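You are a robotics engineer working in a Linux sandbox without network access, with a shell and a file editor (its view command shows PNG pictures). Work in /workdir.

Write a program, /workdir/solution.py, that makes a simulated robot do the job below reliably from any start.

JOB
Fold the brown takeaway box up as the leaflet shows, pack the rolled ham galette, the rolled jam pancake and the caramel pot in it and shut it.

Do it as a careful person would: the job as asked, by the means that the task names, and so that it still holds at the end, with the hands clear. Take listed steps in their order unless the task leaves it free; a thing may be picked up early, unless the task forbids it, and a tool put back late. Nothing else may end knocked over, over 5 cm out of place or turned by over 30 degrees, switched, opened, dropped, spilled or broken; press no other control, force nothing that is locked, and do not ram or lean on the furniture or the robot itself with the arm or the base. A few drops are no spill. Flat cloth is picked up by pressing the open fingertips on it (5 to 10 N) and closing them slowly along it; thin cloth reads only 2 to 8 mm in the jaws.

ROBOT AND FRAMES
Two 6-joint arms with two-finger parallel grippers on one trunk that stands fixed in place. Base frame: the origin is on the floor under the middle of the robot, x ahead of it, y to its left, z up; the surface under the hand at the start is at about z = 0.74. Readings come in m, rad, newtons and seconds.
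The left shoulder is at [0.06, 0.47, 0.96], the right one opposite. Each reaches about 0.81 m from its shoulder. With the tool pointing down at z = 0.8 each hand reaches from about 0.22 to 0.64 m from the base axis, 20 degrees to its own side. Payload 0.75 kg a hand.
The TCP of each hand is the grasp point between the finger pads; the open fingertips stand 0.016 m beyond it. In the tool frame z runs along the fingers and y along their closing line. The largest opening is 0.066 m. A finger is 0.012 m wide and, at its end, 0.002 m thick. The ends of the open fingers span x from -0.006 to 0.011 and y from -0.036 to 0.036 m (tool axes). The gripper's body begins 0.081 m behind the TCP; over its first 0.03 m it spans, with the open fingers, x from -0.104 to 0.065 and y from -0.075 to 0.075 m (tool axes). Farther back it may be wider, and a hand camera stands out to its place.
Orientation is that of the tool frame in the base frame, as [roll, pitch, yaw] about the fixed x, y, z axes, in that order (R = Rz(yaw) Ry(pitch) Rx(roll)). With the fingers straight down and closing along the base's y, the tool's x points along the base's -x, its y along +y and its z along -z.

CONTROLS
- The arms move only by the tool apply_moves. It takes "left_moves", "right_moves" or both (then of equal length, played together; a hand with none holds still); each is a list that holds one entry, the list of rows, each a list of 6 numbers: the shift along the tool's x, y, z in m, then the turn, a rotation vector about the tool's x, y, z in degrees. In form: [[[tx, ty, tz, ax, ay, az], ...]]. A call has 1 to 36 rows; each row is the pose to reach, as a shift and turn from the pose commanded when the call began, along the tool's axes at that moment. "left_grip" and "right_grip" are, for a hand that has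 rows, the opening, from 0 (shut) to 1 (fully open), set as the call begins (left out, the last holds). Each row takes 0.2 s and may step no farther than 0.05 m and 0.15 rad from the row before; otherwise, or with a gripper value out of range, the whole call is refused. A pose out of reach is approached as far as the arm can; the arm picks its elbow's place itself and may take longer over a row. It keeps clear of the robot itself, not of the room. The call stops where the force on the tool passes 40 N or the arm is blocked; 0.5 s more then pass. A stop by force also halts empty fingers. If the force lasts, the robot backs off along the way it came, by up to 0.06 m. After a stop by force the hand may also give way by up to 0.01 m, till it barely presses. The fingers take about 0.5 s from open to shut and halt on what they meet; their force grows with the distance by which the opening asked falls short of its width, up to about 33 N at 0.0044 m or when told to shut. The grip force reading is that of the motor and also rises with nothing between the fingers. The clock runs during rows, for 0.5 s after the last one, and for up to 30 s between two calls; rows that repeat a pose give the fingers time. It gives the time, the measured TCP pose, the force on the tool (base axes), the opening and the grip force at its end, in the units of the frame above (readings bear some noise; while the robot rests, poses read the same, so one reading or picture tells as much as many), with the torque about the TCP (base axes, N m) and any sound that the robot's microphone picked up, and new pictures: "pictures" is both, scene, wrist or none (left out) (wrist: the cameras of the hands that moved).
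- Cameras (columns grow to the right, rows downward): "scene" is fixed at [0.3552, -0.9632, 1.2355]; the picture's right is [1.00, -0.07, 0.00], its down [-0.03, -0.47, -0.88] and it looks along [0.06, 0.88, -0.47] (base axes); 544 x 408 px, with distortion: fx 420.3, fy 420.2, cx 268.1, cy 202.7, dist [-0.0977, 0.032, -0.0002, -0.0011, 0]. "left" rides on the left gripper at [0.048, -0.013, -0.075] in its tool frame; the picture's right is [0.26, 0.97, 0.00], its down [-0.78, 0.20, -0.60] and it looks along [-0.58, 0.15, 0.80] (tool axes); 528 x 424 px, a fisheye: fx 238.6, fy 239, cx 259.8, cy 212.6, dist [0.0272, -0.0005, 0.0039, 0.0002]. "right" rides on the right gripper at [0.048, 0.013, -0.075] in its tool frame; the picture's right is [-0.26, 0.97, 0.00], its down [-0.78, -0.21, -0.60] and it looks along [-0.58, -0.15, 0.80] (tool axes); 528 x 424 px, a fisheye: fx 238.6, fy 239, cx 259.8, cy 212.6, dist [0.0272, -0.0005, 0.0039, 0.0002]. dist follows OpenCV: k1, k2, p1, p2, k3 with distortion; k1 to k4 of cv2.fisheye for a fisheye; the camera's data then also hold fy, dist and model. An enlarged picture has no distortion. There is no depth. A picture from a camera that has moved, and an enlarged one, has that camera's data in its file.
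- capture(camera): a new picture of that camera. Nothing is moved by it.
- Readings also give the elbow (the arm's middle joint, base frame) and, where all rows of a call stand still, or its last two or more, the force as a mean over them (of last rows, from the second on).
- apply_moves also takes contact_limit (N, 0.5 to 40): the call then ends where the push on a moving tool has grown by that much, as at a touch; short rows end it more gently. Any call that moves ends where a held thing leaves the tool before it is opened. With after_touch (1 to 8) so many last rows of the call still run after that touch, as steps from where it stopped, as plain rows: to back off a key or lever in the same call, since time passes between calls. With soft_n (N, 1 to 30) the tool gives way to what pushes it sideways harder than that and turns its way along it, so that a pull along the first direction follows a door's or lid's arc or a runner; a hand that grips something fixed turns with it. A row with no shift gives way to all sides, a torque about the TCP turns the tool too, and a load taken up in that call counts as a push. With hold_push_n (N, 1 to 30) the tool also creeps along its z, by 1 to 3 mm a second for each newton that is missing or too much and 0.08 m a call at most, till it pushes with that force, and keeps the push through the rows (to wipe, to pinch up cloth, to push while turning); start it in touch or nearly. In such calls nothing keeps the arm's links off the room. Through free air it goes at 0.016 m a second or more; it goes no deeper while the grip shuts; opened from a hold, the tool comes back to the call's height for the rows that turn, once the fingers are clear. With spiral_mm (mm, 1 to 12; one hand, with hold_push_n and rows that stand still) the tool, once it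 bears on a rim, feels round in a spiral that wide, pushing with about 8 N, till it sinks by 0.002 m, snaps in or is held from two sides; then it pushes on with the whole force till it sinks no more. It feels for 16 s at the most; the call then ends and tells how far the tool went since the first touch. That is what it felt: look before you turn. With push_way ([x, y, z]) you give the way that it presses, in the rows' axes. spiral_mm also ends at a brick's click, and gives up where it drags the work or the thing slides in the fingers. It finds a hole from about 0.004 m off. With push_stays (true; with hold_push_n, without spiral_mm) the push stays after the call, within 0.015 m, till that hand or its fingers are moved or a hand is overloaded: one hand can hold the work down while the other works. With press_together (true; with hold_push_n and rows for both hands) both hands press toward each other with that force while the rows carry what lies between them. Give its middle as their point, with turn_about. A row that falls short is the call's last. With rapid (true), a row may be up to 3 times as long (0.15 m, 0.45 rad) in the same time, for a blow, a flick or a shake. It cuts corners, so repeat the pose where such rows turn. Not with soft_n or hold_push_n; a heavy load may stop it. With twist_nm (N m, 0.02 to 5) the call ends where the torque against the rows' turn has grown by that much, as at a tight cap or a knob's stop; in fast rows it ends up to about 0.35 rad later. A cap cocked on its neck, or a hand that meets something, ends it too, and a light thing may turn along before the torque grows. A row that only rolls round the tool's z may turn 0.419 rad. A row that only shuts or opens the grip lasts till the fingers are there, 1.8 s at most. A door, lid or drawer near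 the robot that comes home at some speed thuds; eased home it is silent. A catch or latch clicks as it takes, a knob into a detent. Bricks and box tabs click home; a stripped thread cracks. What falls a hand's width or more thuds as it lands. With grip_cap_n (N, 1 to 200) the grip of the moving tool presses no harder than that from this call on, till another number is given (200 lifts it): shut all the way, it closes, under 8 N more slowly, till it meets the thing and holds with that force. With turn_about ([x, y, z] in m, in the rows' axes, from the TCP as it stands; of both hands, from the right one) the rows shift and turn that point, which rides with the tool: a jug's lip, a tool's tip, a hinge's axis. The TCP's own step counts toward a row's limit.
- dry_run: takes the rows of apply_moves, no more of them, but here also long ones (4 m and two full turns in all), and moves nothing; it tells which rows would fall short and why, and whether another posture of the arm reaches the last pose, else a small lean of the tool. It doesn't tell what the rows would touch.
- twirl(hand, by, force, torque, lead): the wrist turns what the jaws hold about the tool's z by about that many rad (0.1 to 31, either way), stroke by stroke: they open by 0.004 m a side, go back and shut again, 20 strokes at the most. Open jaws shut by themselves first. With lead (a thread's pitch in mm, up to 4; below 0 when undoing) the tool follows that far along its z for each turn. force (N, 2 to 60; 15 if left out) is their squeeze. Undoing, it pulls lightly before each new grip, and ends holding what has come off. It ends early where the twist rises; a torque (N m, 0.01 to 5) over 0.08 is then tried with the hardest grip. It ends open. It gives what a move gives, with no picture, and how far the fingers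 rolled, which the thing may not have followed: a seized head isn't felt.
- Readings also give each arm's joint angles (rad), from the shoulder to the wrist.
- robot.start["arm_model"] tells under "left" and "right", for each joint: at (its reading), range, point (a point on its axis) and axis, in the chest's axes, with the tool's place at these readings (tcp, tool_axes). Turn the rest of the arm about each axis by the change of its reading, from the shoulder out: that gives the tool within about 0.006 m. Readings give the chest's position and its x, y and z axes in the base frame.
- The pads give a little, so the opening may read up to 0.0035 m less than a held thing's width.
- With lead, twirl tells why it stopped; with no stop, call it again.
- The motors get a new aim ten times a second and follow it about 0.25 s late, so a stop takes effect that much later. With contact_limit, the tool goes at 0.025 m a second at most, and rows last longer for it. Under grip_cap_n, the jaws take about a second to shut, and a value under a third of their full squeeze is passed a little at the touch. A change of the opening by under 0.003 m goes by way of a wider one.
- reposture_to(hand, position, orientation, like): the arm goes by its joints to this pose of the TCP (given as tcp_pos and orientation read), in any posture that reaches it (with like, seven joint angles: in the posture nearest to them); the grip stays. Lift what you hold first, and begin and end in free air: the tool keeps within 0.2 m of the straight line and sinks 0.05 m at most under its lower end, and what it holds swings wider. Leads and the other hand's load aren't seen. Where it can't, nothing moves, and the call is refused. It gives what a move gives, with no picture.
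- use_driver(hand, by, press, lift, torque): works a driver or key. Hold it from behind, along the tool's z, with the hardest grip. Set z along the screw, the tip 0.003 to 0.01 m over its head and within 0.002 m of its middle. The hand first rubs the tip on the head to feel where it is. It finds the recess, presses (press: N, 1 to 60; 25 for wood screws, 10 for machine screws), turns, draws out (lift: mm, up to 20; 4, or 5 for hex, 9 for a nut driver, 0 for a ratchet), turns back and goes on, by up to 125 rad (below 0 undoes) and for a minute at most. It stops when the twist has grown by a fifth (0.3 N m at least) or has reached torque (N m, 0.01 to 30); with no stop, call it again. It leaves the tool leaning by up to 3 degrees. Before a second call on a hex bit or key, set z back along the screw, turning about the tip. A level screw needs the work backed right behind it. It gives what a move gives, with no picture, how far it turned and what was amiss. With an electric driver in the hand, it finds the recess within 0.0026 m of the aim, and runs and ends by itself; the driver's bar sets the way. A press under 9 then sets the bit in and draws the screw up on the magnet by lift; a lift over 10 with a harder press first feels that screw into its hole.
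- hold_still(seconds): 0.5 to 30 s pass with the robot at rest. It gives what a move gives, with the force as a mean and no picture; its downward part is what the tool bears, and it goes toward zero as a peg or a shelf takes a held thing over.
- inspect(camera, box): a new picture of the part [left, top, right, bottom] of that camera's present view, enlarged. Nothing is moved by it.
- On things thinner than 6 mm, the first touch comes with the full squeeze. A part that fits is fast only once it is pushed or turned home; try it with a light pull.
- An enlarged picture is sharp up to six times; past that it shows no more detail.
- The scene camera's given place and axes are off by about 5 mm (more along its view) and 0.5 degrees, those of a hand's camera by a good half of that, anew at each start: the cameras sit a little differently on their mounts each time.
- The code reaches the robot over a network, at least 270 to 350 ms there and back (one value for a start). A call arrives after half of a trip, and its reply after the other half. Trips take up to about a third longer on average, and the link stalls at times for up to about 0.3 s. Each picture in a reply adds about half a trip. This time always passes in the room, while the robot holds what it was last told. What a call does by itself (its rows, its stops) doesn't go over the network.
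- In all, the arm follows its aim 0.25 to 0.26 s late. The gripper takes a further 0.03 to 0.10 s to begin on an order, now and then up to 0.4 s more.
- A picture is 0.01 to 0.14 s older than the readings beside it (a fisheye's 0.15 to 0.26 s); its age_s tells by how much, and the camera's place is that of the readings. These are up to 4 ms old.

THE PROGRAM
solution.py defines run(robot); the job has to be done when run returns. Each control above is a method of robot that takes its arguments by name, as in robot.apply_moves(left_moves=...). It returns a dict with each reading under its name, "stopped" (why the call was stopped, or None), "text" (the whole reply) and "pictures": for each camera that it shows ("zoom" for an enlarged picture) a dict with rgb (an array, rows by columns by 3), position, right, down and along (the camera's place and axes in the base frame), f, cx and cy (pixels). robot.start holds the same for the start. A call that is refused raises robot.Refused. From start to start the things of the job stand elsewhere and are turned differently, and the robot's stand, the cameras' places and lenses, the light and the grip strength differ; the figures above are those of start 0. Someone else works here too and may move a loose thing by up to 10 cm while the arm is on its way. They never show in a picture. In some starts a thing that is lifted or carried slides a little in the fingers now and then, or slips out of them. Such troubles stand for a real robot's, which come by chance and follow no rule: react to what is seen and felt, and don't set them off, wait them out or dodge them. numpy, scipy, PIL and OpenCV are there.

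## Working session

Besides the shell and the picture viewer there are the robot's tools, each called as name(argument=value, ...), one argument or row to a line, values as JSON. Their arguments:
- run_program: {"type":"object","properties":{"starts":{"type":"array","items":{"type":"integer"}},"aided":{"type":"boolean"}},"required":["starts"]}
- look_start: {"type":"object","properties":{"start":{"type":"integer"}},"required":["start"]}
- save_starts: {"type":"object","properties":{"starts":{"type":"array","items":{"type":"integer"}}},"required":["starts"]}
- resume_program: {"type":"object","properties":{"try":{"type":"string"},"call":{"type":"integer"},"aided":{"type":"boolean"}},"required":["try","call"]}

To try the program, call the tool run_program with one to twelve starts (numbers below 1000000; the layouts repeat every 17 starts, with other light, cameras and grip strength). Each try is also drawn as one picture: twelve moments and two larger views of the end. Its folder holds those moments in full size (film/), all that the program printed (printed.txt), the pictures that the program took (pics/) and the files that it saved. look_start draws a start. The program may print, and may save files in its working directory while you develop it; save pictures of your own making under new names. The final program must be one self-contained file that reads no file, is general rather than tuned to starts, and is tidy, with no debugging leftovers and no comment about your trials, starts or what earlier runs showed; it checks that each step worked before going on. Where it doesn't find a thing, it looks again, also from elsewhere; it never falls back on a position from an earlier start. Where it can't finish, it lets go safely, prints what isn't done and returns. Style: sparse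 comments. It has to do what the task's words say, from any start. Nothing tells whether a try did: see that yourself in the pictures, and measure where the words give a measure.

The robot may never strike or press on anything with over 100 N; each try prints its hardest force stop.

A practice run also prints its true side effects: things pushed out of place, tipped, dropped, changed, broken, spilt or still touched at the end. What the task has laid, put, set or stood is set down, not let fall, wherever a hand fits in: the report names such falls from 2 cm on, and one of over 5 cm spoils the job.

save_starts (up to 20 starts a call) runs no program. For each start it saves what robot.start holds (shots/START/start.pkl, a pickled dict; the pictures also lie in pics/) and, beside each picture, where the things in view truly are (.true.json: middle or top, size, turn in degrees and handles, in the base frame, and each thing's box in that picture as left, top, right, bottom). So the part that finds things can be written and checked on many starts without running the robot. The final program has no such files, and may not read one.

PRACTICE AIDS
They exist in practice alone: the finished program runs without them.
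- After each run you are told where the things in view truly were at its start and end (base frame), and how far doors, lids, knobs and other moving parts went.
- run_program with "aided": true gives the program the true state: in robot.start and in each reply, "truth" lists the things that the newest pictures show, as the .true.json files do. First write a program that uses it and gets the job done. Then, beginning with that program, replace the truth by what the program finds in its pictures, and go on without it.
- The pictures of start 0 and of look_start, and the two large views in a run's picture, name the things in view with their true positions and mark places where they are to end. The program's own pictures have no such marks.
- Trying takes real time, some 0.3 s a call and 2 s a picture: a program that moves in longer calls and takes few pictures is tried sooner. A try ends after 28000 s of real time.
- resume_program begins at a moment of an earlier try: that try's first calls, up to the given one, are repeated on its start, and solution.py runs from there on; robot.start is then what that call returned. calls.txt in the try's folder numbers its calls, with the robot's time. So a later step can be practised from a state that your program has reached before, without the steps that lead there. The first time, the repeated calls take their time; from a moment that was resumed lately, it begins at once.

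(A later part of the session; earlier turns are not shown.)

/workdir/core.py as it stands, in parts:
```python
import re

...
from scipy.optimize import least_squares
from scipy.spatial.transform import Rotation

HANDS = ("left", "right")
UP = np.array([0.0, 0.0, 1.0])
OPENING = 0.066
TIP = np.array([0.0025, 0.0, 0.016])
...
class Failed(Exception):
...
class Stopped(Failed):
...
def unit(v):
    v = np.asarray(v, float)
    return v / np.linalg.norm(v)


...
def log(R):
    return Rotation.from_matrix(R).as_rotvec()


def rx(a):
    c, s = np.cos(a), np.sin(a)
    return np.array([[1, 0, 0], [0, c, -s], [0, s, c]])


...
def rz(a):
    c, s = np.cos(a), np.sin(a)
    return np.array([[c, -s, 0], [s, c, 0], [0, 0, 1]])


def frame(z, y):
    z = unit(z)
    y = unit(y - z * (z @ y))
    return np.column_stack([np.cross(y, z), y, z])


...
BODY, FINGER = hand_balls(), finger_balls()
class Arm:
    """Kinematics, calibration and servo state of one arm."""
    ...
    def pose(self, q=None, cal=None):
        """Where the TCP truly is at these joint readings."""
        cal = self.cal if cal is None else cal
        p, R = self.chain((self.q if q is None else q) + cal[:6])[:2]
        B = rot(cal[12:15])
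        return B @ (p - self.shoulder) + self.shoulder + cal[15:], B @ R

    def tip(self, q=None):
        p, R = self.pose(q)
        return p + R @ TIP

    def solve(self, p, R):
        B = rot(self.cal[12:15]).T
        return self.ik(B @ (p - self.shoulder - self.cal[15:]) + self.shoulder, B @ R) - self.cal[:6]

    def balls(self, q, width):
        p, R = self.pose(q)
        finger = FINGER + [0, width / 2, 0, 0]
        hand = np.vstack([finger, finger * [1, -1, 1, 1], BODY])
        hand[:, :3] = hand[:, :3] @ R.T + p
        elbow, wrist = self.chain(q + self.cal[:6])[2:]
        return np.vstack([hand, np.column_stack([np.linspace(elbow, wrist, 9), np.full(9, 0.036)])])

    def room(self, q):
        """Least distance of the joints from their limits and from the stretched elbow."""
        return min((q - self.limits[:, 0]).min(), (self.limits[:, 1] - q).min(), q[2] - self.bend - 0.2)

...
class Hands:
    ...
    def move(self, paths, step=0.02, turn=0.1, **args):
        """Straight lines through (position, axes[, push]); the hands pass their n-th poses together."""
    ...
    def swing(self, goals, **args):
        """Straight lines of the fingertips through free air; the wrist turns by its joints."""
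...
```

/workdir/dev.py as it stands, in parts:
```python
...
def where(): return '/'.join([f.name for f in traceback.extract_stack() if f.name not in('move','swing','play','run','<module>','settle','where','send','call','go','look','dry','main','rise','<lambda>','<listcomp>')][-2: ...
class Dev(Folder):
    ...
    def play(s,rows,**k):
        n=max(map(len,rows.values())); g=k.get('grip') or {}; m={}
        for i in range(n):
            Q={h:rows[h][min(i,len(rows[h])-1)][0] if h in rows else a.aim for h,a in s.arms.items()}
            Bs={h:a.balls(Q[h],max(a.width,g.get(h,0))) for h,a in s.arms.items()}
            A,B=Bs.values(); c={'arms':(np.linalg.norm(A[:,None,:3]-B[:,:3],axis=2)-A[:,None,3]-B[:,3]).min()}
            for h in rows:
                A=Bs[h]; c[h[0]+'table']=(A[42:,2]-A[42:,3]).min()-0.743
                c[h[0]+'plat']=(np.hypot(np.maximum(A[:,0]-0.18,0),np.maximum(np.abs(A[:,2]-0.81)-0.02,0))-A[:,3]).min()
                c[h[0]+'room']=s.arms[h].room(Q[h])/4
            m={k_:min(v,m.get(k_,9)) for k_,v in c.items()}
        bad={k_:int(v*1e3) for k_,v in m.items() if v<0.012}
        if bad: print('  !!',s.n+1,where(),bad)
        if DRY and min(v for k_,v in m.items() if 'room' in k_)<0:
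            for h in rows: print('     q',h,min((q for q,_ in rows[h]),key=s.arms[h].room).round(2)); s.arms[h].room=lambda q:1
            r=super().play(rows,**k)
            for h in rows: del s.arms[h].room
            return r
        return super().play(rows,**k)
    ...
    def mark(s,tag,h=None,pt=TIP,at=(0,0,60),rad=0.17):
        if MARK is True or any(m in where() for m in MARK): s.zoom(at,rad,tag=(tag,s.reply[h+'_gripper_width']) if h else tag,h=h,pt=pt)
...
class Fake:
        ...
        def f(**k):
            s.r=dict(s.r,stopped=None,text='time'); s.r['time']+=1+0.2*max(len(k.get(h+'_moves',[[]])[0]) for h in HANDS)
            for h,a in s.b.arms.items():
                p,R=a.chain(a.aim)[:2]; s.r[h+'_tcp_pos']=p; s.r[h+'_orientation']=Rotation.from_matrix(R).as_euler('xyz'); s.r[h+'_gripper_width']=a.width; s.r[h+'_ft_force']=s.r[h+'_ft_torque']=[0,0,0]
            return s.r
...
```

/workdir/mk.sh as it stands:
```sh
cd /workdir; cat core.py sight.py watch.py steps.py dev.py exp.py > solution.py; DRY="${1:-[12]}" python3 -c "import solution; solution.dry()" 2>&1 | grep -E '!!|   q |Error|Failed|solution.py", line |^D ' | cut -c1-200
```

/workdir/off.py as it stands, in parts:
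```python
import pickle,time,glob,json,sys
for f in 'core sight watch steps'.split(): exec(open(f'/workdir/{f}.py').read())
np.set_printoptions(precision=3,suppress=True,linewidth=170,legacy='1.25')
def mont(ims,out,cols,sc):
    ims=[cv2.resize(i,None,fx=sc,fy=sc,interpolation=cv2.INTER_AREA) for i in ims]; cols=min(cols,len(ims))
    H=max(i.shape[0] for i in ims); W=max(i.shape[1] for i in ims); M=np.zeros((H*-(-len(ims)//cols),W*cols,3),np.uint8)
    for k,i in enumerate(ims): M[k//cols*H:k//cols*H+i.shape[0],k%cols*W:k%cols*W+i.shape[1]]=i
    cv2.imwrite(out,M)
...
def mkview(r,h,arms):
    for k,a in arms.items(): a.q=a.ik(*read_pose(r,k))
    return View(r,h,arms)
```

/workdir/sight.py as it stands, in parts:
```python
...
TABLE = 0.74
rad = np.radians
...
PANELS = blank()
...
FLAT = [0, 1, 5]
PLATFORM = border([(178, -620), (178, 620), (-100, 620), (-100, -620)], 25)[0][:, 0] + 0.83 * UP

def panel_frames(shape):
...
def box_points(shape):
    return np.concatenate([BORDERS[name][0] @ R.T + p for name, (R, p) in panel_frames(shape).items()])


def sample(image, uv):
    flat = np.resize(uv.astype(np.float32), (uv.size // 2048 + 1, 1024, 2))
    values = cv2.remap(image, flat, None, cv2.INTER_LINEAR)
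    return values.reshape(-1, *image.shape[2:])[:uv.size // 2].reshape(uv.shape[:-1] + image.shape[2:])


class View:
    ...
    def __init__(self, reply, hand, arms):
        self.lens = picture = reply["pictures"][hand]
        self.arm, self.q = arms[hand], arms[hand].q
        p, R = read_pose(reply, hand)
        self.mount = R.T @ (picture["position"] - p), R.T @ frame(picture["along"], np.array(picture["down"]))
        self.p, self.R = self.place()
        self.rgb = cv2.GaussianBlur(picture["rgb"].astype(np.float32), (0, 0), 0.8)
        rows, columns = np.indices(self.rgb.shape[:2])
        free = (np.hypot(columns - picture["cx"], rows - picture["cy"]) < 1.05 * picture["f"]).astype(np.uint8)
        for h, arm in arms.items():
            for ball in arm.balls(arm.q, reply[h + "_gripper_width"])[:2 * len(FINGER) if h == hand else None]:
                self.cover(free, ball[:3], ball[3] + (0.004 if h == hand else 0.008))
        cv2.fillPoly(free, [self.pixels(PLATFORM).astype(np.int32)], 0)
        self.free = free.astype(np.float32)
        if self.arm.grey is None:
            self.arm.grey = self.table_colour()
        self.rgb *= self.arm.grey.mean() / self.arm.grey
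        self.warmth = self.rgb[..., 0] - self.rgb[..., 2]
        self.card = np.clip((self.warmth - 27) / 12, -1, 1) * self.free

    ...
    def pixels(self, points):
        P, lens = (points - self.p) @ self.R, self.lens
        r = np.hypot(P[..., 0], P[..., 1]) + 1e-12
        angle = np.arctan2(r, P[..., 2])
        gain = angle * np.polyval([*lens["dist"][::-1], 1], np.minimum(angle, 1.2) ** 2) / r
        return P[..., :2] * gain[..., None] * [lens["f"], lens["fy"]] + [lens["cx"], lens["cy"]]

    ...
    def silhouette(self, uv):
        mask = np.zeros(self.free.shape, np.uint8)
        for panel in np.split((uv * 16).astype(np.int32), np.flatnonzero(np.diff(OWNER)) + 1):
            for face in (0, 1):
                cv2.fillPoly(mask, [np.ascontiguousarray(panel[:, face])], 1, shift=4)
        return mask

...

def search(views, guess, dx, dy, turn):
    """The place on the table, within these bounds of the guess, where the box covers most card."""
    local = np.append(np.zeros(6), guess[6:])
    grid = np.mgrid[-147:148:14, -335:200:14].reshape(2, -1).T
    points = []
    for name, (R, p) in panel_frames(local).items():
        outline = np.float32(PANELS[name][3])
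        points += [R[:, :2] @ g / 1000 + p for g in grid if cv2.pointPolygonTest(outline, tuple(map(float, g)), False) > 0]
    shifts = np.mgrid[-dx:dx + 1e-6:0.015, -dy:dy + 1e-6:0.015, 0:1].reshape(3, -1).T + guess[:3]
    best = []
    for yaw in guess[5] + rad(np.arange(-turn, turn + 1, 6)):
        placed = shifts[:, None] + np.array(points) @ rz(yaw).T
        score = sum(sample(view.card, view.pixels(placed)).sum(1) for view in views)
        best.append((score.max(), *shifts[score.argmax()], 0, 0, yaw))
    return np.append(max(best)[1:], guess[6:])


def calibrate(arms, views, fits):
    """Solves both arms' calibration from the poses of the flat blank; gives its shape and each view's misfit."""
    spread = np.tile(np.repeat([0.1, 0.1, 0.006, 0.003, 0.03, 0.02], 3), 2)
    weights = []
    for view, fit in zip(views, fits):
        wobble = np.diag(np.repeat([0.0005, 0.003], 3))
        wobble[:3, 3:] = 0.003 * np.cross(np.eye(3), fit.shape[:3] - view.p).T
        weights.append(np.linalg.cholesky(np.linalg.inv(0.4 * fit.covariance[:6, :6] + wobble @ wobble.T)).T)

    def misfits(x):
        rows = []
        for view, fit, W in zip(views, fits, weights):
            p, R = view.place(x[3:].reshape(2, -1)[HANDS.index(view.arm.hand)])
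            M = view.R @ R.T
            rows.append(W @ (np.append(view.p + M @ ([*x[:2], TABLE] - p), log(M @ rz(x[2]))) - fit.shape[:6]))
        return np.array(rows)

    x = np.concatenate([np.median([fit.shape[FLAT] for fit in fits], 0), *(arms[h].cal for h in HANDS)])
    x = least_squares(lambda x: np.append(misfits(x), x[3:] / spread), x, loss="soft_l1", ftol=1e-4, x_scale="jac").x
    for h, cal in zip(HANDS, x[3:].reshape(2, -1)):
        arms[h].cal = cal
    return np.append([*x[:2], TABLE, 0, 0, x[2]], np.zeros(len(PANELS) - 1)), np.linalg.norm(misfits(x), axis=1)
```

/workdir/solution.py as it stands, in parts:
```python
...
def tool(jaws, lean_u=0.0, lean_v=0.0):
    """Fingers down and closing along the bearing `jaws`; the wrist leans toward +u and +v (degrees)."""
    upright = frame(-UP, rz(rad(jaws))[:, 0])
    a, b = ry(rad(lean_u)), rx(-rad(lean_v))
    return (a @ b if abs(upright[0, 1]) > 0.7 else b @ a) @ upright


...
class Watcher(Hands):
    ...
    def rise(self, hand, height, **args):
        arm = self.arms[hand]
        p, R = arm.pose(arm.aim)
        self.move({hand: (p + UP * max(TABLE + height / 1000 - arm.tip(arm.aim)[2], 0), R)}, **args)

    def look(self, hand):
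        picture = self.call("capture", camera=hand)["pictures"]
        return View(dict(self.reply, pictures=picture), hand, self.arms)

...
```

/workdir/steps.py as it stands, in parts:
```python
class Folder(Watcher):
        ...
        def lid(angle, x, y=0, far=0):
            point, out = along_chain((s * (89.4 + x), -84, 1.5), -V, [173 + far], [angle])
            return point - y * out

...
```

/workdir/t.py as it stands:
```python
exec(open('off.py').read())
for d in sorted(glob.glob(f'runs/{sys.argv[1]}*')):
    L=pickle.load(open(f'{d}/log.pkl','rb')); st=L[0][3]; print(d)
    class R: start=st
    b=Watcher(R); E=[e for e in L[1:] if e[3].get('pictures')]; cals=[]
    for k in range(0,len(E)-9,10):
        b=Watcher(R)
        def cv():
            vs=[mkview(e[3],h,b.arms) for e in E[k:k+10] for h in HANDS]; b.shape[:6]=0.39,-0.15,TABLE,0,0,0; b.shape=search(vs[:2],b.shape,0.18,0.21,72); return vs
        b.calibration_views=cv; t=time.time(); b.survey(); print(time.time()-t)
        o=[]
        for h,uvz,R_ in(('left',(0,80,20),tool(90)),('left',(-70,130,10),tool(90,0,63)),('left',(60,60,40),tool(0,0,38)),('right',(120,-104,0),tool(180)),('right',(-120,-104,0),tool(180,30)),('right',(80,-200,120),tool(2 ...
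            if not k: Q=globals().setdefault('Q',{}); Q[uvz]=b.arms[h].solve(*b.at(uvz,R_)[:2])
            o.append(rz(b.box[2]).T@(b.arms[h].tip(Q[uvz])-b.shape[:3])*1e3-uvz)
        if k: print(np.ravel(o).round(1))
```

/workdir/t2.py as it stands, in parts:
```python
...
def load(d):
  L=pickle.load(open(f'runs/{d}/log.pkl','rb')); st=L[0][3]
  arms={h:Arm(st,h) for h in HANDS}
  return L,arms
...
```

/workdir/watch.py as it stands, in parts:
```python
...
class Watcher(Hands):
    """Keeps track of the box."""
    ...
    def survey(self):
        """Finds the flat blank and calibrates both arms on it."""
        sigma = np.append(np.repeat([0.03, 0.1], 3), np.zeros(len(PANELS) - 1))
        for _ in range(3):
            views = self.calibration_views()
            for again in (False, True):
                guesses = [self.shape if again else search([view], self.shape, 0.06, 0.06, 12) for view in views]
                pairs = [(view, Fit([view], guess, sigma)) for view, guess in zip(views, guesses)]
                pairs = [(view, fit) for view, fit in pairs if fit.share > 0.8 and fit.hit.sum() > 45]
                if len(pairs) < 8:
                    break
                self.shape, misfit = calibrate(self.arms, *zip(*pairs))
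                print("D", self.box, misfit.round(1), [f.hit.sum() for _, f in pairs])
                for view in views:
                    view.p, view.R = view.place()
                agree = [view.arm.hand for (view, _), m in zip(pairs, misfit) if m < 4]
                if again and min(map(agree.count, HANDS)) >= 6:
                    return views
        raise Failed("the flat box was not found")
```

```bash
cd /workdir; python3 - <<'E'
s=open('sight.py').read()
s=s.replace("(self.warmth - 27) / 12","(self.warmth - 20 - 0.12 * self.rgb[..., 2]) / 12")
s=s.replace('''        cv2.fillPoly(free, [self.pixels(PLATFORM).astype(np.int32)], 0)
''','''        for height in np.linspace(0.768, 0.832, 9):
            cv2.fillPoly(free, [self.pixels(PLATFORM + height * UP).astype(np.int32)], 0)
''').replace(", 25)[0][:, 0] + 0.83 * UP",", 25)[0][:, 0]")
old=s[s.index("def search("):s.index("def calibrate(")]
s=s.replace(old,'''def card_points(shape):
    """Points spread over the panels."""
    grid = np.mgrid[-140:141:14.0, -332:200:14].reshape(2, -1).T
    return np.array([R[:, :2] @ g / 1000 + p for name, (R, p) in panel_frames(shape).items() for g in grid
                     if cv2.pointPolygonTest(np.float32(PANELS[name][3]), g, False) > 0])


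def search(views, guess, dx, dy, turn):
    """The place within these bounds of the guess where the box covers most card and least lies round it."""
    inside = card_points(np.append(np.zeros(6), guess[6:]))
    grid = np.mgrid[-0.2:0.2:0.016, -0.4:0.26:0.016, 0:1].reshape(3, -1).T
    gap = np.linalg.norm(grid[:, None, :2] - inside[:, :2], axis=2).min(1)
    points = np.vstack([inside, grid[(gap > 0.018) & (gap < 0.042)]])
    signs = np.where(np.arange(len(points)) < len(inside), 1, -1)
    shifts = np.mgrid[-dx:dx + 1e-6:0.015, -dy:dy + 1e-6:0.015, 0:1].reshape(3, -1).T + guess[:3]
    best = []
    for yaw in guess[5] + rad(np.arange(-turn, turn + 1, 6)):
        placed = shifts[:, None] + points @ rz(yaw).T
        score = sum(sample(view.card, view.pixels(placed)) @ signs for view in views)
        best.append((score.max(), *shifts[score.argmax()], 0, 0, yaw))
    return np.append(max(best)[1:], guess[6:])


''')
open('sight.py','w').write(s)
s=open('watch.py').read()
s=s.replace("fit.share > 0.8 and","fit.share > 0.75 and")
open('watch.py','w').write(s)
s=open('dev.py').read()
s=s.replace("np.abs(A[:,2]-0.81)-0.02","np.abs(A[:,2]-0.80)-0.03")
open('dev.py','w').write(s)
E
python3 t.py 053 | cut -c1-170
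```

```text
runs/053_start14
D [ 0.295 -0.058 -0.512] [1.  1.6 0.6 1.1 1.5 0.7 1.2 1.5 1.5 1.4 1.5 0.7 1.1 2.2 0.5 1.4 1.1 1.7] [90, 73, 90, 110, 95, 161, 121, 111, 108, 124, 90, 157, 149, 118, 116, 
D [ 0.296 -0.058 -0.51 ] [1.  1.4 0.5 1.1 1.1 0.7 1.2 1.5 1.6 1.4 1.2 0.7 1.4 1.1 2.3 0.5 1.2 1.1 1.6] [90, 73, 90, 109, 96, 161, 121, 111, 108, 123, 92, 157, 108, 149, 1
5.7766711711883545
runs/053_start16
D [ 0.473 -0.211 -0.014] [1.1 1.3 0.9 1.9 1.4 1.5 0.4 0.8 0.6 1.3 1.1 1.5 1.4 1.1 2.2 1.5 1.2] [150, 59, 134, 124, 122, 186, 173, 137, 131, 138, 98, 100, 134, 144, 124, 1
D [ 0.473 -0.21  -0.014] [1.1 1.2 0.9 2.  1.5 1.6 0.4 0.7 0.6 1.4 1.1 0.9 1.6 1.2 1.4 1.2 2.1 1.4 1.2] [150, 59, 133, 124, 122, 185, 173, 137, 131, 138, 98, 152, 100, 90,
5.579379320144653
runs/053_start3
D [ 0.344 -0.25  -0.748] [1.2 1.2 1.1 0.9 1.  0.9 2.2 1.  1.6 1.2 0.9 1.1 1.7 0.9 2.9 1.5 1.1] [150, 66, 85, 95, 178, 131, 118, 115, 141, 89, 157, 74, 109, 115, 112, 149,
D [ 0.344 -0.25  -0.748] [1.2 1.5 1.  1.  1.  1.  2.1 1.  1.7 1.2 0.7 1.  1.7 0.8 2.8 1.3 1.2] [150, 65, 84, 95, 177, 131, 119, 115, 141, 89, 155, 74, 109, 116, 112, 149,
5.8194661140441895
D [ 0.344 -0.252 -0.747] [1.  1.1 1.3 1.3 1.  0.7 1.6 1.1 1.3 1.1 0.8 1.7 1.3 0.8 2.1 1.3 1. ] [148, 70, 80, 73, 197, 128, 133, 112, 128, 89, 132, 75, 104, 115, 102, 153,
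D [ 0.344 -0.252 -0.747] [0.9 1.5 1.2 1.3 1.  0.7 1.5 1.  1.4 1.1 0.7 1.5 1.3 0.7 1.1 1.3 0.9] [147, 70, 80, 73, 197, 128, 131, 112, 128, 89, 133, 75, 104, 115, 102, 153,
5.9521565437316895
[-131.8   47.3   -3.5  -34.9    1.4    5.6 -163.5   30.8    1.2   -0.3   -0.6    0.4    0.1   -0.4    0.2   -1.5    0.    -0.6]
runs/053_start6
D [ 0.378 -0.065  0.344] [1.5 1.  1.8 1.3 1.2 0.5 1.  0.9 1.2 1.  3.  1.6 1.8 1.1 1.9 0.8 1.5 0.9 1.3] [97, 165, 80, 93, 116, 111, 221, 204, 173, 152, 115, 171, 154, 161,
D [ 0.378 -0.065  0.344] [1.3 1.  1.6 1.3 1.3 0.6 0.8 0.9 1.4 1.  1.9 3.  1.4 1.8 1.2 2.  1.  1.5 1.2 1.3] [97, 165, 80, 92, 116, 110, 221, 203, 173, 152, 139, 115, 171, 
6.175938129425049
D [ 0.378 -0.066  0.341] [1.8 1.  1.8 1.4 1.6 0.9 0.9 0.7 0.7 1.4 3.  1.7 1.9 1.1 1.  1.7 0.6 1.2 1.7 1.7] [109, 147, 85, 95, 130, 111, 195, 181, 170, 163, 125, 107, 178,
D [ 0.378 -0.065  0.341] [1.7 1.  1.6 1.5 1.6 0.9 0.8 0.7 0.8 1.4 1.3 1.7 1.9 1.1 0.9 2.  0.6 1.2 1.7 1.7] [109, 147, 85, 95, 130, 112, 195, 181, 170, 163, 146, 107, 178,
6.15856409072876
[-0.3 -0.  -0.1 -1.4 -0.5  0.2 -0.2  0.1 -0.4  0.7 -0.1  0.1  0.5  0.1  0.2  0.3 -0.2 -0.4]
D [ 0.378 -0.064  0.343] [1.7 1.5 1.6 1.2 2.  0.6 1.3 0.8 1.7 0.8 3.6 2.  1.7 0.8 1.2 1.2 0.6 1.  1.3 1.9] [108, 149, 85, 97, 130, 111, 189, 181, 163, 165, 131, 107, 177,
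D [ 0.378 -0.064  0.343] [1.6 1.6 1.5 1.2 2.1 0.6 1.4 0.8 1.7 0.8 2.3 1.9 1.6 0.9 1.2 1.  0.6 1.  1.4 1.8] [107, 149, 85, 97, 130, 111, 189, 181, 163, 165, 146, 107, 177,
5.923257112503052
[ 0.1 -0.4  0.8 -1.1  0.2  0.6 -0.1  0.2  0.4  0.3 -0.4 -0.1  0.4  0.2  0.2  0.1 -0.8 -0.6]
```

```bash
cd /workdir
cat >> sight.py <<'E'


# half length, half width and height (m)
FOODS = {"galette": (0.064, 0.0215, 0.024), "pancake": (0.064, 0.0215, 0.024), "pot": (0.025, 0.025, 0.018)}
CELL = 0.002


class Mosaic:
    """The table as seen from above, blended from several views."""

    def __init__(self, views, shape, low, high):
        self.xy = np.moveaxis(np.mgrid[low[0]:high[0]:CELL, low[1]:high[1]:CELL], 0, -1)
        self.views = [(view, view.silhouette(view.pixels(box_points(shape)))) for view in views]

    def blend(self, height):
        """Red, green and blue at this height, how much of it is the box, and whether it was seen."""
        points = np.dstack([self.xy, np.full(self.xy.shape[:2], TABLE + height)])
        total = 0
        for view, box in self.views:
            layers = sample(np.dstack([view.rgb, box]), view.pixels(points))
            steep = (view.p[2] - TABLE) / np.linalg.norm(points - view.p, axis=2)
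            weight = sample(view.free, view.pixels(points)) ** 4 * steep ** 6 * (steep > 0.4) * (1.01 - layers[..., 3])
            total = total + np.dstack([layers, np.ones_like(weight)]) * weight[..., None]
        return *np.moveaxis(total[..., :4] / (total[..., 4:] + 1e-12), -1, 0), total[..., 4] > 1e-6

    def bare(self):
        red, green, blue, box, seen = self.blend(0)
        return seen & ((np.abs(red - blue) + np.abs(red + blue - 2 * green) < 25) | (box > 0.1))

    def best(self, score):
        return self.xy[score >= score.max() - 0.01].mean(0), score.max()

    def roll(self, name):
        """A roll is told by its paper band, red for the galette and purple for the pancake."""
        red, green, blue, box, seen = self.blend(0.013)
        warmth = (red - blue) * (1 if name == "galette" else -1)
        band = np.clip(np.minimum((red + blue - 2 * green - 40) / 20, warmth / 10), -1, 1) * seen
        band = cv2.morphologyEx(band, cv2.MORPH_CLOSE, np.ones((7, 7)))
        dough = np.clip((red - blue - 25) / 15, -1, 1) * seen * (1 - box)
        offsets = np.moveaxis(np.mgrid[-35:36, -35:36], 0, -1) * CELL
        found = []
        for yaw in rad(np.arange(0, 180, 3)):
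            along, across = np.moveaxis(np.abs(offsets @ rz(yaw)[:2, :2]), -1, 0)
            middle, whole = (np.clip(np.minimum(half - along, 0.021 - across) / 0.006 + 0.5, 0, 1) for half in (0.028, 0.064))
            score = (cv2.filter2D(band, -1, middle) + cv2.filter2D(dough, -1, whole - middle)) / whole.sum()
            proof = cv2.filter2D(band, -1, middle / middle.sum())
            xy, top = self.best(np.where(proof > 0.5, score, -1))
            found.append((top, *xy, yaw))
        return max(found)

    def pot(self):
        """The pot is a white ring round an orange lid."""
        red, _, blue, _, seen = self.blend(0.019)

        def ring(image, radius):
            shifts = radius / CELL * np.exp(1j * rad(np.arange(0, 360, 20)))
            return np.array([cv2.warpAffine(image, np.array([[1, 0, s.real], [0, 1, s.imag]]), image.shape[::-1]) for s in shifts])

        white = np.clip((ring(blue, 0.0235) - ring(blue, 0.032)) / 60, -1, 1) * ring(seen * 1.0, 0.033)
        orange = np.clip((ring(red - blue, 0.016) - ring(red - blue, 0.025)) / 60, -1, 1) * ring(seen * 1.0, 0.026)
        xy, top = self.best((np.percentile(white, 30, 0) + np.percentile(orange, 30, 0) + white.mean(0) + orange.mean(0)) / 4)
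        return top, *xy, 0.0
E
cat > t.py <<'E'
exec(open('off.py').read())
ims=[]
for d in sorted(glob.glob(f'runs/{sys.argv[1]}*')):
    L=pickle.load(open(f'{d}/log.pkl','rb')); st=L[0][3]; print(d)
    class R: start=st
    b=Watcher(R); E=[e for e in L[1:] if e[3].get('pictures')]
    def cv():
        vs=[mkview(e[3],h,b.arms) for e in E[:10] for h in HANDS]; b.shape[:6]=0.39,-0.15,TABLE,0,0,0; b.shape=search(vs[:2],b.shape,0.18,0.21,72); return vs
    b.calibration_views=cv; vs=b.survey(); S=L[-1][4][1]
    T={k:np.r_[(rz(b.box[2]-S['tbox'][2])[:2,:2]@(np.array(f[:2])-S['tbox'][:2]))+b.box[:2],rad(f[3])+b.box[2]-S['tbox'][2]] for k,f in S['tfood'].items()}
    t=time.time(); m=Mosaic(vs,b.shape,(0.16,-0.3),(0.84,0.56))
    def err(k,r):
        e=np.array(r[1:])-T[k]; return '%.2f(%d %d %d)'%(r[0],e[0]*1e3,e[1]*1e3,(np.degrees(e[2])+90)%180-90 if k!='pot' else 0) if r[0]>0 else '-'
    for k in FOODS:
        print(k,err(k,m.pot() if k=='pot' else m.roll(k)),'%.1fs |'%(time.time()-t),*[err(k,(lambda m:m.pot() if k=='pot' else m.roll(k))(Mosaic([v],b.shape,T[k][:2]-0.17,T[k][:2]+0.17))) for v in vs[::2]]); t=time.time()
    im=np.dstack(m.blend(0.015)[:3])[:,:,::-1].clip(0,255).astype(np.uint8); ims+=[im,im*m.bare()[...,None].astype(np.uint8)]
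mont(ims,'/tmp/m.png',4,0.9)
E
python3 t.py 053 | grep -v '^D'
```

```text
runs/053_start14
galette 0.85(3 1 0) 1.7s | 0.84(3 1 0) 0.79(3 2 0) - - - 0.69(4 5 2) 0.83(4 3 0) - 0.65(4 -1 -6) 0.75(1 3 0)
pancake 0.80(-1 2 0) 1.7s | - 0.78(0 4 0) 0.36(4 5 0) - 0.63(0 5 0) - - 0.71(-1 2 0) - 0.64(-2 3 -2)
pot 1.00(0 0 0) 0.5s | 1.00(0 -1 0) 1.00(0 -2 0) 0.45(-4 -4 0) 0.19(4 -84 0) 0.37(139 -2 0) 0.08(136 -98 0) 0.19(74 -44 0) 0.98(2 0 0) 0.79(2 0 0) 0.18(13 -84 0)
runs/053_start16
galette 0.75(1 0 -1) 1.7s | - - - - - - - - 0.61(5 0 1) 0.79(2 0 -1)
pancake 0.70(-2 0 1) 1.7s | 0.54(-1 -1 1) 0.39(-3 1 -1) - - - - - 0.64(-2 0 1) 0.74(-2 1 1) -
pot 1.00(0 0 0) 0.5s | 1.00(0 0 0) 1.00(0 0 0) 1.00(-2 0 0) 0.89(-1 0 0) 1.00(0 0 0) 0.19(1 1 0) 0.32(0 2 0) 0.99(0 1 0) 0.95(2 0 0) 1.00(2 0 0)
runs/053_start3
galette 0.79(0 -2 1) 1.8s | 0.61(1 -1 1) - - - - - 0.67(1 -2 1) - 0.76(2 -3 -1) 0.80(0 -2 -1)
pancake 0.71(-1 0 0) 1.6s | 0.60(-1 0 0) 0.60(-1 0 0) 0.49(-1 0 0) 0.31(-2 1 -3) 0.46(-1 2 0) - 0.42(-1 -1 2) 0.36(-2 0 2) - 0.36(-5 1 0)
pot 0.93(0 1 0) 0.4s | 0.86(0 0 0) 0.93(0 0 0) 0.32(-112 94 0) 0.15(140 43 0) 0.90(0 2 0) 0.99(0 2 0) 0.37(-24 88 0) 0.88(0 0 0) 0.92(0 2 0) 0.89(0 2 0)
runs/053_start6
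galette 0.76(4 2 -2) 1.6s | 0.82(4 3 -2) - - - - - 0.75(7 3 -2) 0.49(22 10 -32) - -
pancake 0.81(0 1 -1) 1.6s | 0.82(1 2 -1) 0.79(0 3 -1) - - 0.46(2 1 -1) - - 0.80(0 1 -1) 0.76(1 2 -1) -
pot 0.95(-1 0 0) 0.4s | 0.72(-2 -2 0) 0.38(-131 48 0) 0.75(-2 2 0) 0.12(98 -60 0) 0.38(-130 51 0) 0.10(-64 -58 0) 0.55(-2 0 0) 0.41(-134 47 0) 0.39(-132 49 0) 1.00(0 0 0)
```

View /tmp/m.png

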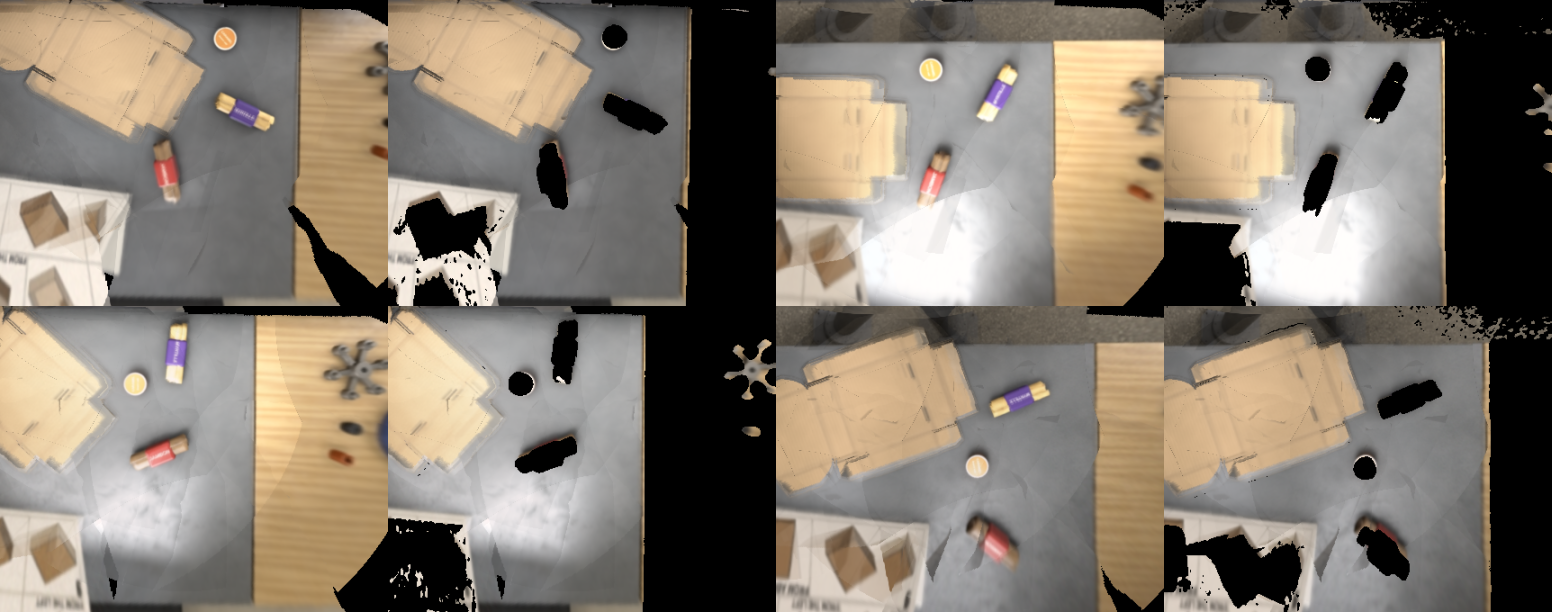

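```bash
cd /workdir; python3 - <<'E'
s=open('sight.py').read()
s=s.replace('''            score = (cv2.filter2D(band, -1, middle) + cv2.filter2D(dough, -1, whole - middle)) / whole.sum()
            proof = cv2.filter2D(band, -1, middle / middle.sum())
            xy, top = self.best(np.where(proof > 0.5, score, -1))
            found.append((top, *xy, yaw))
        return max(found)
''','''            paper = cv2.filter2D(band, -1, middle)
            score = (paper + cv2.filter2D(dough, -1, whole - middle)) / whole.sum()
            xy, top = self.best(np.where(paper > 0.5 * middle.sum(), score, -1))
            found.append((top, *xy, yaw))
        return np.array(max(found)[1:]) if max(found)[0] > 0.5 else None
''').replace("* seen * (1 - box)\n","* seen * (1 - box) + 0.6 * box\n").replace("        return top, *xy, 0.0\n","        return np.append(xy, 0.0) if top > 0.55 else None\n\n    def find(self, name):\n        return self.pot() if name == \"pot\" else self.roll(name)\n")
open('sight.py','w').write(s)
E
cat > food.py <<'E'


def placed(place, pose, height=0.0, tilt=0.0):
    """A tool pose given in the frame of a thing that lies at this place."""
    B = rz(place[2]) @ rx(tilt)
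    return np.array([*place[:2], TABLE + height]) + B @ pose[0], B @ pose[1]


def food_points(name, place):
    half, wide, height = FOODS[name]
    grid = np.mgrid[-half:half:complex(0, half // 0.004), -wide:wide:7j, height:1].reshape(3, -1).T
    if name == "pot":
        grid = grid[np.hypot(grid[:, 0], grid[:, 1]) < 1.1 * wide]
    return grid @ rz(place[2]).T + [*place[:2], TABLE]


def grasp(offset, lean, jaws):
    R = tool(jaws, lean)
    return np.array([offset, 0, 3.5 + 5 * np.sin(rad(lean))]) / 1000 - R @ TIP, R


def wrap(angle, period=2 * np.pi):
    return (angle + period / 2) % period - period / 2


class Packer(Folder):
    """Moves the food with the left hand."""

    def find_food(self, views=()):
        left = self.arms["left"]
        lookouts = [(0.36, 0.24, 90), (0.36, 0.04, 90), (0.5, 0.32, 0), (0.33, 0.26, 0), (0.38, 0.1, -70), (0.42, 0.12, 160)]
        views = list(views)
        while True:
            if views:
                mosaic = Mosaic(views, self.shape, (0.16, -0.3), (0.84, 0.56))
                self.food = {name: mosaic.find(name) for name in FOODS}
                if all(place is not None for place in self.food.values()):
                    return mosaic
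            if not lookouts:
                raise Failed("not all of the food was found")
            x, y, jaws = lookouts.pop(0)
            self.rise("left", 150)
            self.swing({"left": (np.array([x, y, TABLE + 0.22]), tool(jaws))}, grip={"left": OPENING}, wait=1)
            views.append(self.look(left.hand))

    def look_again(self, name, *hands):
        """Whether the thing still lies where it was thought to."""
        old = self.food[name]
        new = Mosaic([self.look(h) for h in hands], self.shape, old[:2] - 0.17, old[:2] + 0.17).find(name)
        if new is None:
            self.find_food()
            return False
        new[2] = old[2] + (name != "pot") * wrap(new[2] - old[2], np.pi)
        self.food[name] = new
        return np.linalg.norm(new[:2] - old[:2]) < 0.012 and abs(new[2] - old[2]) < 0.15

    def obstacles(self, but):
        things = [food_points(name, place) for name, place in self.food.items() if name != but]
        return KDTree(np.vstack([*things, card_points(self.shape), box_points(self.shape)[:, 1]]))

    def fits(self, pose, width, obstacles):
        arm = self.arms["left"]
        q = arm.solve(*pose)
        if arm.room(q) < 0.06 or q[4] < 0.15:
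            return False
        *centres, radii = arm.balls(q, width).T
        above_platform = np.hypot(np.maximum(centres[0] - 0.185, 0), np.maximum(centres[2] - 0.845, 0))
        return ((obstacles.query(np.transpose(centres))[0] - radii).min() > -0.002 and (above_platform > radii).all()
                and (centres[2] - radii)[2 * len(FINGER):].min() > TABLE + 0.012)

    def grasps(self, name, obstacles):
        """The ways to take the thing, best first, each with the half or part turn of its frame."""
        turns, offsets = (range(0, 360, 15), [0]) if name == "pot" else ((0, 180), (0, 15, 30, 42))
        for offset, lean in sorted(product(offsets, range(0, 57, 8)), key=sum):
            for turn, jaws in product(rad(turns), (90, 270)):
                hold = grasp(offset - 0.1 * lean, lean, jaws)
                if all(self.fits(placed(self.food[name] + [0, 0, turn], hold, z), OPENING, obstacles) for z in (0, 0.09)):
                    yield turn, hold

    def plan(self, name, goals):
        """The first of the goals (place, height, tilt) that some grasp can bring the thing to."""
        obstacles = self.obstacles(name)
        grasps = list(islice(self.grasps(name, obstacles), 150))
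        width = 2 * FOODS[name][1] + 0.005
        for place, height, tilt in goals:
            for turn, hold in grasps:
                begin = self.food[name] + [0, 0, turn]
                ways = np.arange(-12, 13) * np.pi / 12 if name == "pot" else wrap(place[2] - begin[2], np.pi) + np.pi * np.arange(-1, 2)
                for way in sorted(ways, key=abs):
                    end = np.array([*place[:2], begin[2] + way])
                    lean = tilt * np.cos(end[2] - place[2])
                    if (self.fits(placed(end, hold, height, lean), width, obstacles)
                            and all(self.fits(placed(p, hold, 0.08), width, obstacles) for p in np.linspace(begin, end, 40))):
                        return turn, hold, end, height, lean

    def carry(self, name, turn, hold, end, height, tilt):
        h, size = "left", 2 * FOODS[name][1]
        self.rise(h, 100)
        self.swing({h: placed(self.food[name] + [0, 0, turn], hold, 0.09)}, grip={h: OPENING}, wait=1)
        if not self.look_again(name, h):
            return
        begin = self.food[name] + [0, 0, turn]
        self.move({h: placed(begin, hold, 0.03)}, free=True)
        self.move({h: [placed(begin, hold, z) for z in (0.004, 0)]}, step=0.008)
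        self.move({h: placed(begin, hold)}, grip={h: 0}, grip_cap_n=12, wait=4)
        self.mark("gripped", h)
        try:
            if self.reply["left_gripper_width"] < size - 0.014:
                raise Stopped(f"the {name} was missed")
            way = np.linspace(begin, end, 10)
            tall = KDTree(self.obstacles(name).data[:, :2])
            passed = np.concatenate(tall.query_ball_point(np.vstack([food_points(name, p) for p in way])[:, :2], 0.02))
            lift = self.obstacles(name).data[passed.astype(int), 2].max(initial=TABLE) - TABLE + 0.016
            self.move({h: [placed(p, hold, lift, t) for p, t in zip(way, np.linspace(0, tilt, 10))]}, carrying=True, free=True)
            self.mark("over", h)
            self.move({h: [placed(end, hold, height + z, tilt) for z in (0.008, 0.002, 0)]}, carrying=True, step=0.01)
            self.food[name] = end
        except Stopped:
            self.food[name][:2] = self.arms[h].tip()[:2]
        self.mark("down", h)
        p, R = self.arms[h].pose(self.arms[h].aim)
        self.move({h: (p, R)}, grip={h: size + 0.007}, grip_cap_n=200, wait=2)
        self.move({h: (p + 0.09 * UP, R)})
        self.move({h: (p + 0.11 * UP, R)}, grip={h: OPENING}, wait=1)
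        self.look_again(name, h)

    def rake(self, name):
        """Hooks the shut fingers behind the nearer end of a thing that is out of reach and draws it in."""
        h, place, obstacles = "left", self.food[name], self.obstacles(name)
        half, wide, height = FOODS[name]
        home = unit((self.arms[h].shoulder - [*place[:2], 0]) * [1, 1, 0]) @ rz(place[2])
        pull = home if name == "pot" else V * np.sign(home[1])
        hook = U * np.sign(home[0]) * (half - wide) - pull * (wide + 0.02) + UP * height / 2
        for lean in range(20, 61, 5):
            R = rz(np.arctan2(home[1], home[0])) @ tool(270, lean)
            path = [placed(place, (hook + d - R @ TIP, R)) for d in (0.05 * UP, 0 * UP, 0.04 * pull, 0.04 * pull + 0.05 * home)]
            if all(self.fits(pose, 0, obstacles) for pose in path[:3]):
                self.rise(h, 100)
                self.swing({h: (path[0][0] + 0.05 * UP, path[0][1])}, grip={h: 0})
                self.move({h: path}, step=0.008)
                self.mark("raked", h)
                self.rise(h, 130, grip={h: OPENING}, wait=1)
                return self.look_again(name, h)
        raise Failed(f"the {name} is out of reach")

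    def park(self, name, taken):
        """Lays the thing on bare table within easy reach, clear of the taken points and of the other food."""
        here = self.food[name]
        others = KDTree(np.vstack([food_points(n, p) for n, p in self.food.items() if n != name])[:, :2])
        spots = [np.array(p) for p in product(np.arange(0.3, 0.56, 0.02), np.arange(0.09, 0.4, 0.02), rad(np.arange(0, 180, 30)))
                 if np.linalg.norm(p[:2] - self.arms["left"].shoulder[:2]) < 0.54]
        spots.sort(key=lambda p: np.linalg.norm(p[:2] - here[:2]) + 0.02 * abs(wrap(p[2] - here[2], np.pi)))

        def free(spot, room):
            points = food_points(name, spot)[:, :2]
            return (self.table.query(points)[0].max() < 0.004 and taken.query(points)[0].min() > 0.022
                    and others.query(points)[0].min() > room)

        plan = self.plan(name, islice(((spot, 0, 0) for room in (0.04, 0.025) for spot in spots if free(spot, room)), 30))
        if plan:
            self.carry(name, *plan)
        else:
            self.rake(name)

    def clear_table(self, taken):
        for _ in range(10):
            gaps = {name: taken.query(food_points(name, place)[:, :2])[0].min() for name, place in self.food.items()}
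            names = [name for name in FOODS if gaps[name] < 0.015]
            if not names:
                return
            self.park(names[0], taken)
        raise Failed("the food could not be moved out of the way")

    def packed(self, name):
        u, v, _ = ((food_points(name, self.food[name]) - self.shape[:3]) @ rz(self.box[2])).T * 1000
        return np.abs(u).max() < 84 and -79 < v.min() and v.max() < 67

    def pack(self, name):
        side = {"galette": 1, "pancake": -1, "pot": 0}[name]
        for _ in range(8):
            if self.packed(name):
                return
            spots = [rz(self.box[2]) @ (0.051 * side, v, np.pi / 2) + self.box for v in ((-0.006,) if side else (0, 0.015))]
            plan = self.plan(name, [(spot, 0.003 + 0.003 * abs(side), -side * rad(10)) for spot in spots])
            if plan:
                self.carry(name, *plan)
            else:
                self.park(name, KDTree(card_points(self.shape)[:, :2] + [0, 0.025]))
        raise Failed(f"the {name} is not in the box")
E
sed -i 's/^import re$/import re\nfrom itertools import islice, product/; s/^from scipy.spatial.transform import Rotation/from scipy.spatial import KDTree\nfrom scipy.spatial.transform import Rotation/' core.py
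sed -i 's/steps.py dev.py/steps.py food.py job.py dev.py/' mk.sh; sed -i "s/'core sight watch steps'/'core sight watch steps food job'/" off.py; head -12 core.py; grep -n "def go" -A30 runs/034_start12/solution.py | tail -22;  grep -n "def go" -A30 runs/038_start12/solution.py | tail -12; grep -n "def go" -A30 runs/042_start12/solution.py | tail -12;  grep -n "def go" -A30 runs/044_start12/solution.py | tail -12; grep -n "def go" -A30 runs/049_start12/solution.py | tail -12
```

```text
import re
from itertools import islice, product

import cv2
import numpy as np
from scipy.optimize import least_squares
from scipy.spatial import KDTree
from scipy.spatial.transform import Rotation

HANDS = ("left", "right")
UP = np.array([0.0, 0.0, 1.0])
OPENING = 0.066
511:def go(b):
512-    b.resume('009_start12',6); h='right'
513-    b.rise('left',80)
514-    b.pinch_ear(1); b.drag(h,(0.41,-0.125,0)); b.locate(); b.start_side(1); b.locate()
515-    b.pinch_ear(-1); b.start_side(-1); b.locate()
516-    b.press_floor('left',0,40,tool(20,-15,40))
517-    for s in(-1,1): b.fold_side(s); b.locate()
518-    b.rise('left',80)
519-    b.swing({'left':b.at((0,160,80),tool(0,0,40))})
520-    b.take_side(h,-1,-25,tool(180,0,-25)); b.locate()
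521-    b.drag(h,(0.365,-0.11,0)); b.locate()
522-    for s in(1,-1): b.fold_ear('left',s,1,tool(0,0,35)); b.locate()
560:def go(b):
561-    b.resume('036_start12',60); h='right'
562-    for s,a in((1,140),(-1,152)): b.fold_ear('left',s,1,tool(0,0,38),a)
563-    b.locate()
564-    b.raise_front(); b.locate()
565-    b.drag(h,(0.365,-0.07,0)); b.locate()
566-    b.roll_front(); b.locate()
582:def go(b):
583-    b.resume('038_start12',85); h='right'
584-    b.move({h:b.at((-94,0,4),tool(180,4,-28),push=-10*UP)})
585-    b.roll_front(); b.locate()
619:def go(b):
620-    b.resume('042_start12',110); h='right'
621-    b.swing({'left':b.at((0,220,110),tool(90,0,20))})
622-    b.drag(h,(0.365,-0.06,0)); b.move({h:b.arms[h].pose(b.arms[h].aim)},grip={h:0.03}); b.rise(h,75); b.locate()
623-    b.seat_front(); b.swing({h:b.at((0,-100,100),tool(180,0,-25))}); b.locate()
624-    b.take_front(); b.drag('left',(0.365,-0.03,0)); b.locate()
625-    for s in(1,-1): b.fold_ear(h,s,-1,tool(180,0,-25),160)
626-    b.locate()
627-    b.raise_back()
715:def go(b):
716-    b.resume('044_start12',149); h='right'
717-    p,R=b.arms[h].pose(b.arms[h].aim); b.move({h:(p-R[:,2]*0.07,R)})
718-    for s,g in((1,(0.365,-0.03,0)),(-1,(0.385,-0.03,0.1))):
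719-        hold(b,g); b.fold_wing(s); b.locate()
720-    hold(b,(0.365,-0.03,0))
721-    b.fold_tuck(); b.locate()
722-    b.shut()
```

```bash
cd /workdir; echo > job.py; cat > t2.py <<'E'
exec(open('off.py').read())
CAL=pickle.load(open('cal.pkl','rb')); ims=[]
def show(vs,g,tag):
    im=np.dstack(Mosaic(vs,g,(0.1,-0.6),(0.8,0.5)).blend(0.0)[:3])[:,:,::-1].clip(0,255).astype(np.uint8).copy()
    for x in(0.2,0.25,0.55,0.6): cv2.line(im,(0,int((x-.1)/CELL)),(600,int((x-.1)/CELL)),(0,255,0))
    cv2.putText(im,str(tag),(3,30),0,1,(0,0,255),2); ims.append(im)
s=9
L=pickle.load(open(f'runs/005_start{s}/log.pkl','rb')); st=L[0][2]
arms={h:Arm(st,h) for h in HANDS}
for h in HANDS: arms[h].cal=CAL[s,h]; arms[h].grey=np.ones(3,np.float32)
vs=[mkview(r,h,arms) for n,k,r,cm in L[1:] for h in r['pictures'] if len(k[h+'_moves'][0])<36]
show(vs,np.zeros(20),9)
for n in(14,6,3):
    L=pickle.load(open(f'runs/053_start{n}/log.pkl','rb')); st=L[0][3]; arms={h:Arm(st,h) for h in HANDS}
    for h in HANDS: arms[h].cal=L[-1][4][0][h]['cal']
    show([mkview(e[3],h,arms) for e in L[1:14] if e[3].get('pictures') for h in HANDS],np.zeros(20),n)
mont(ims,'/tmp/m.png',2,0.9)
E
python3 t2.py
```

```text
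(no output)
```

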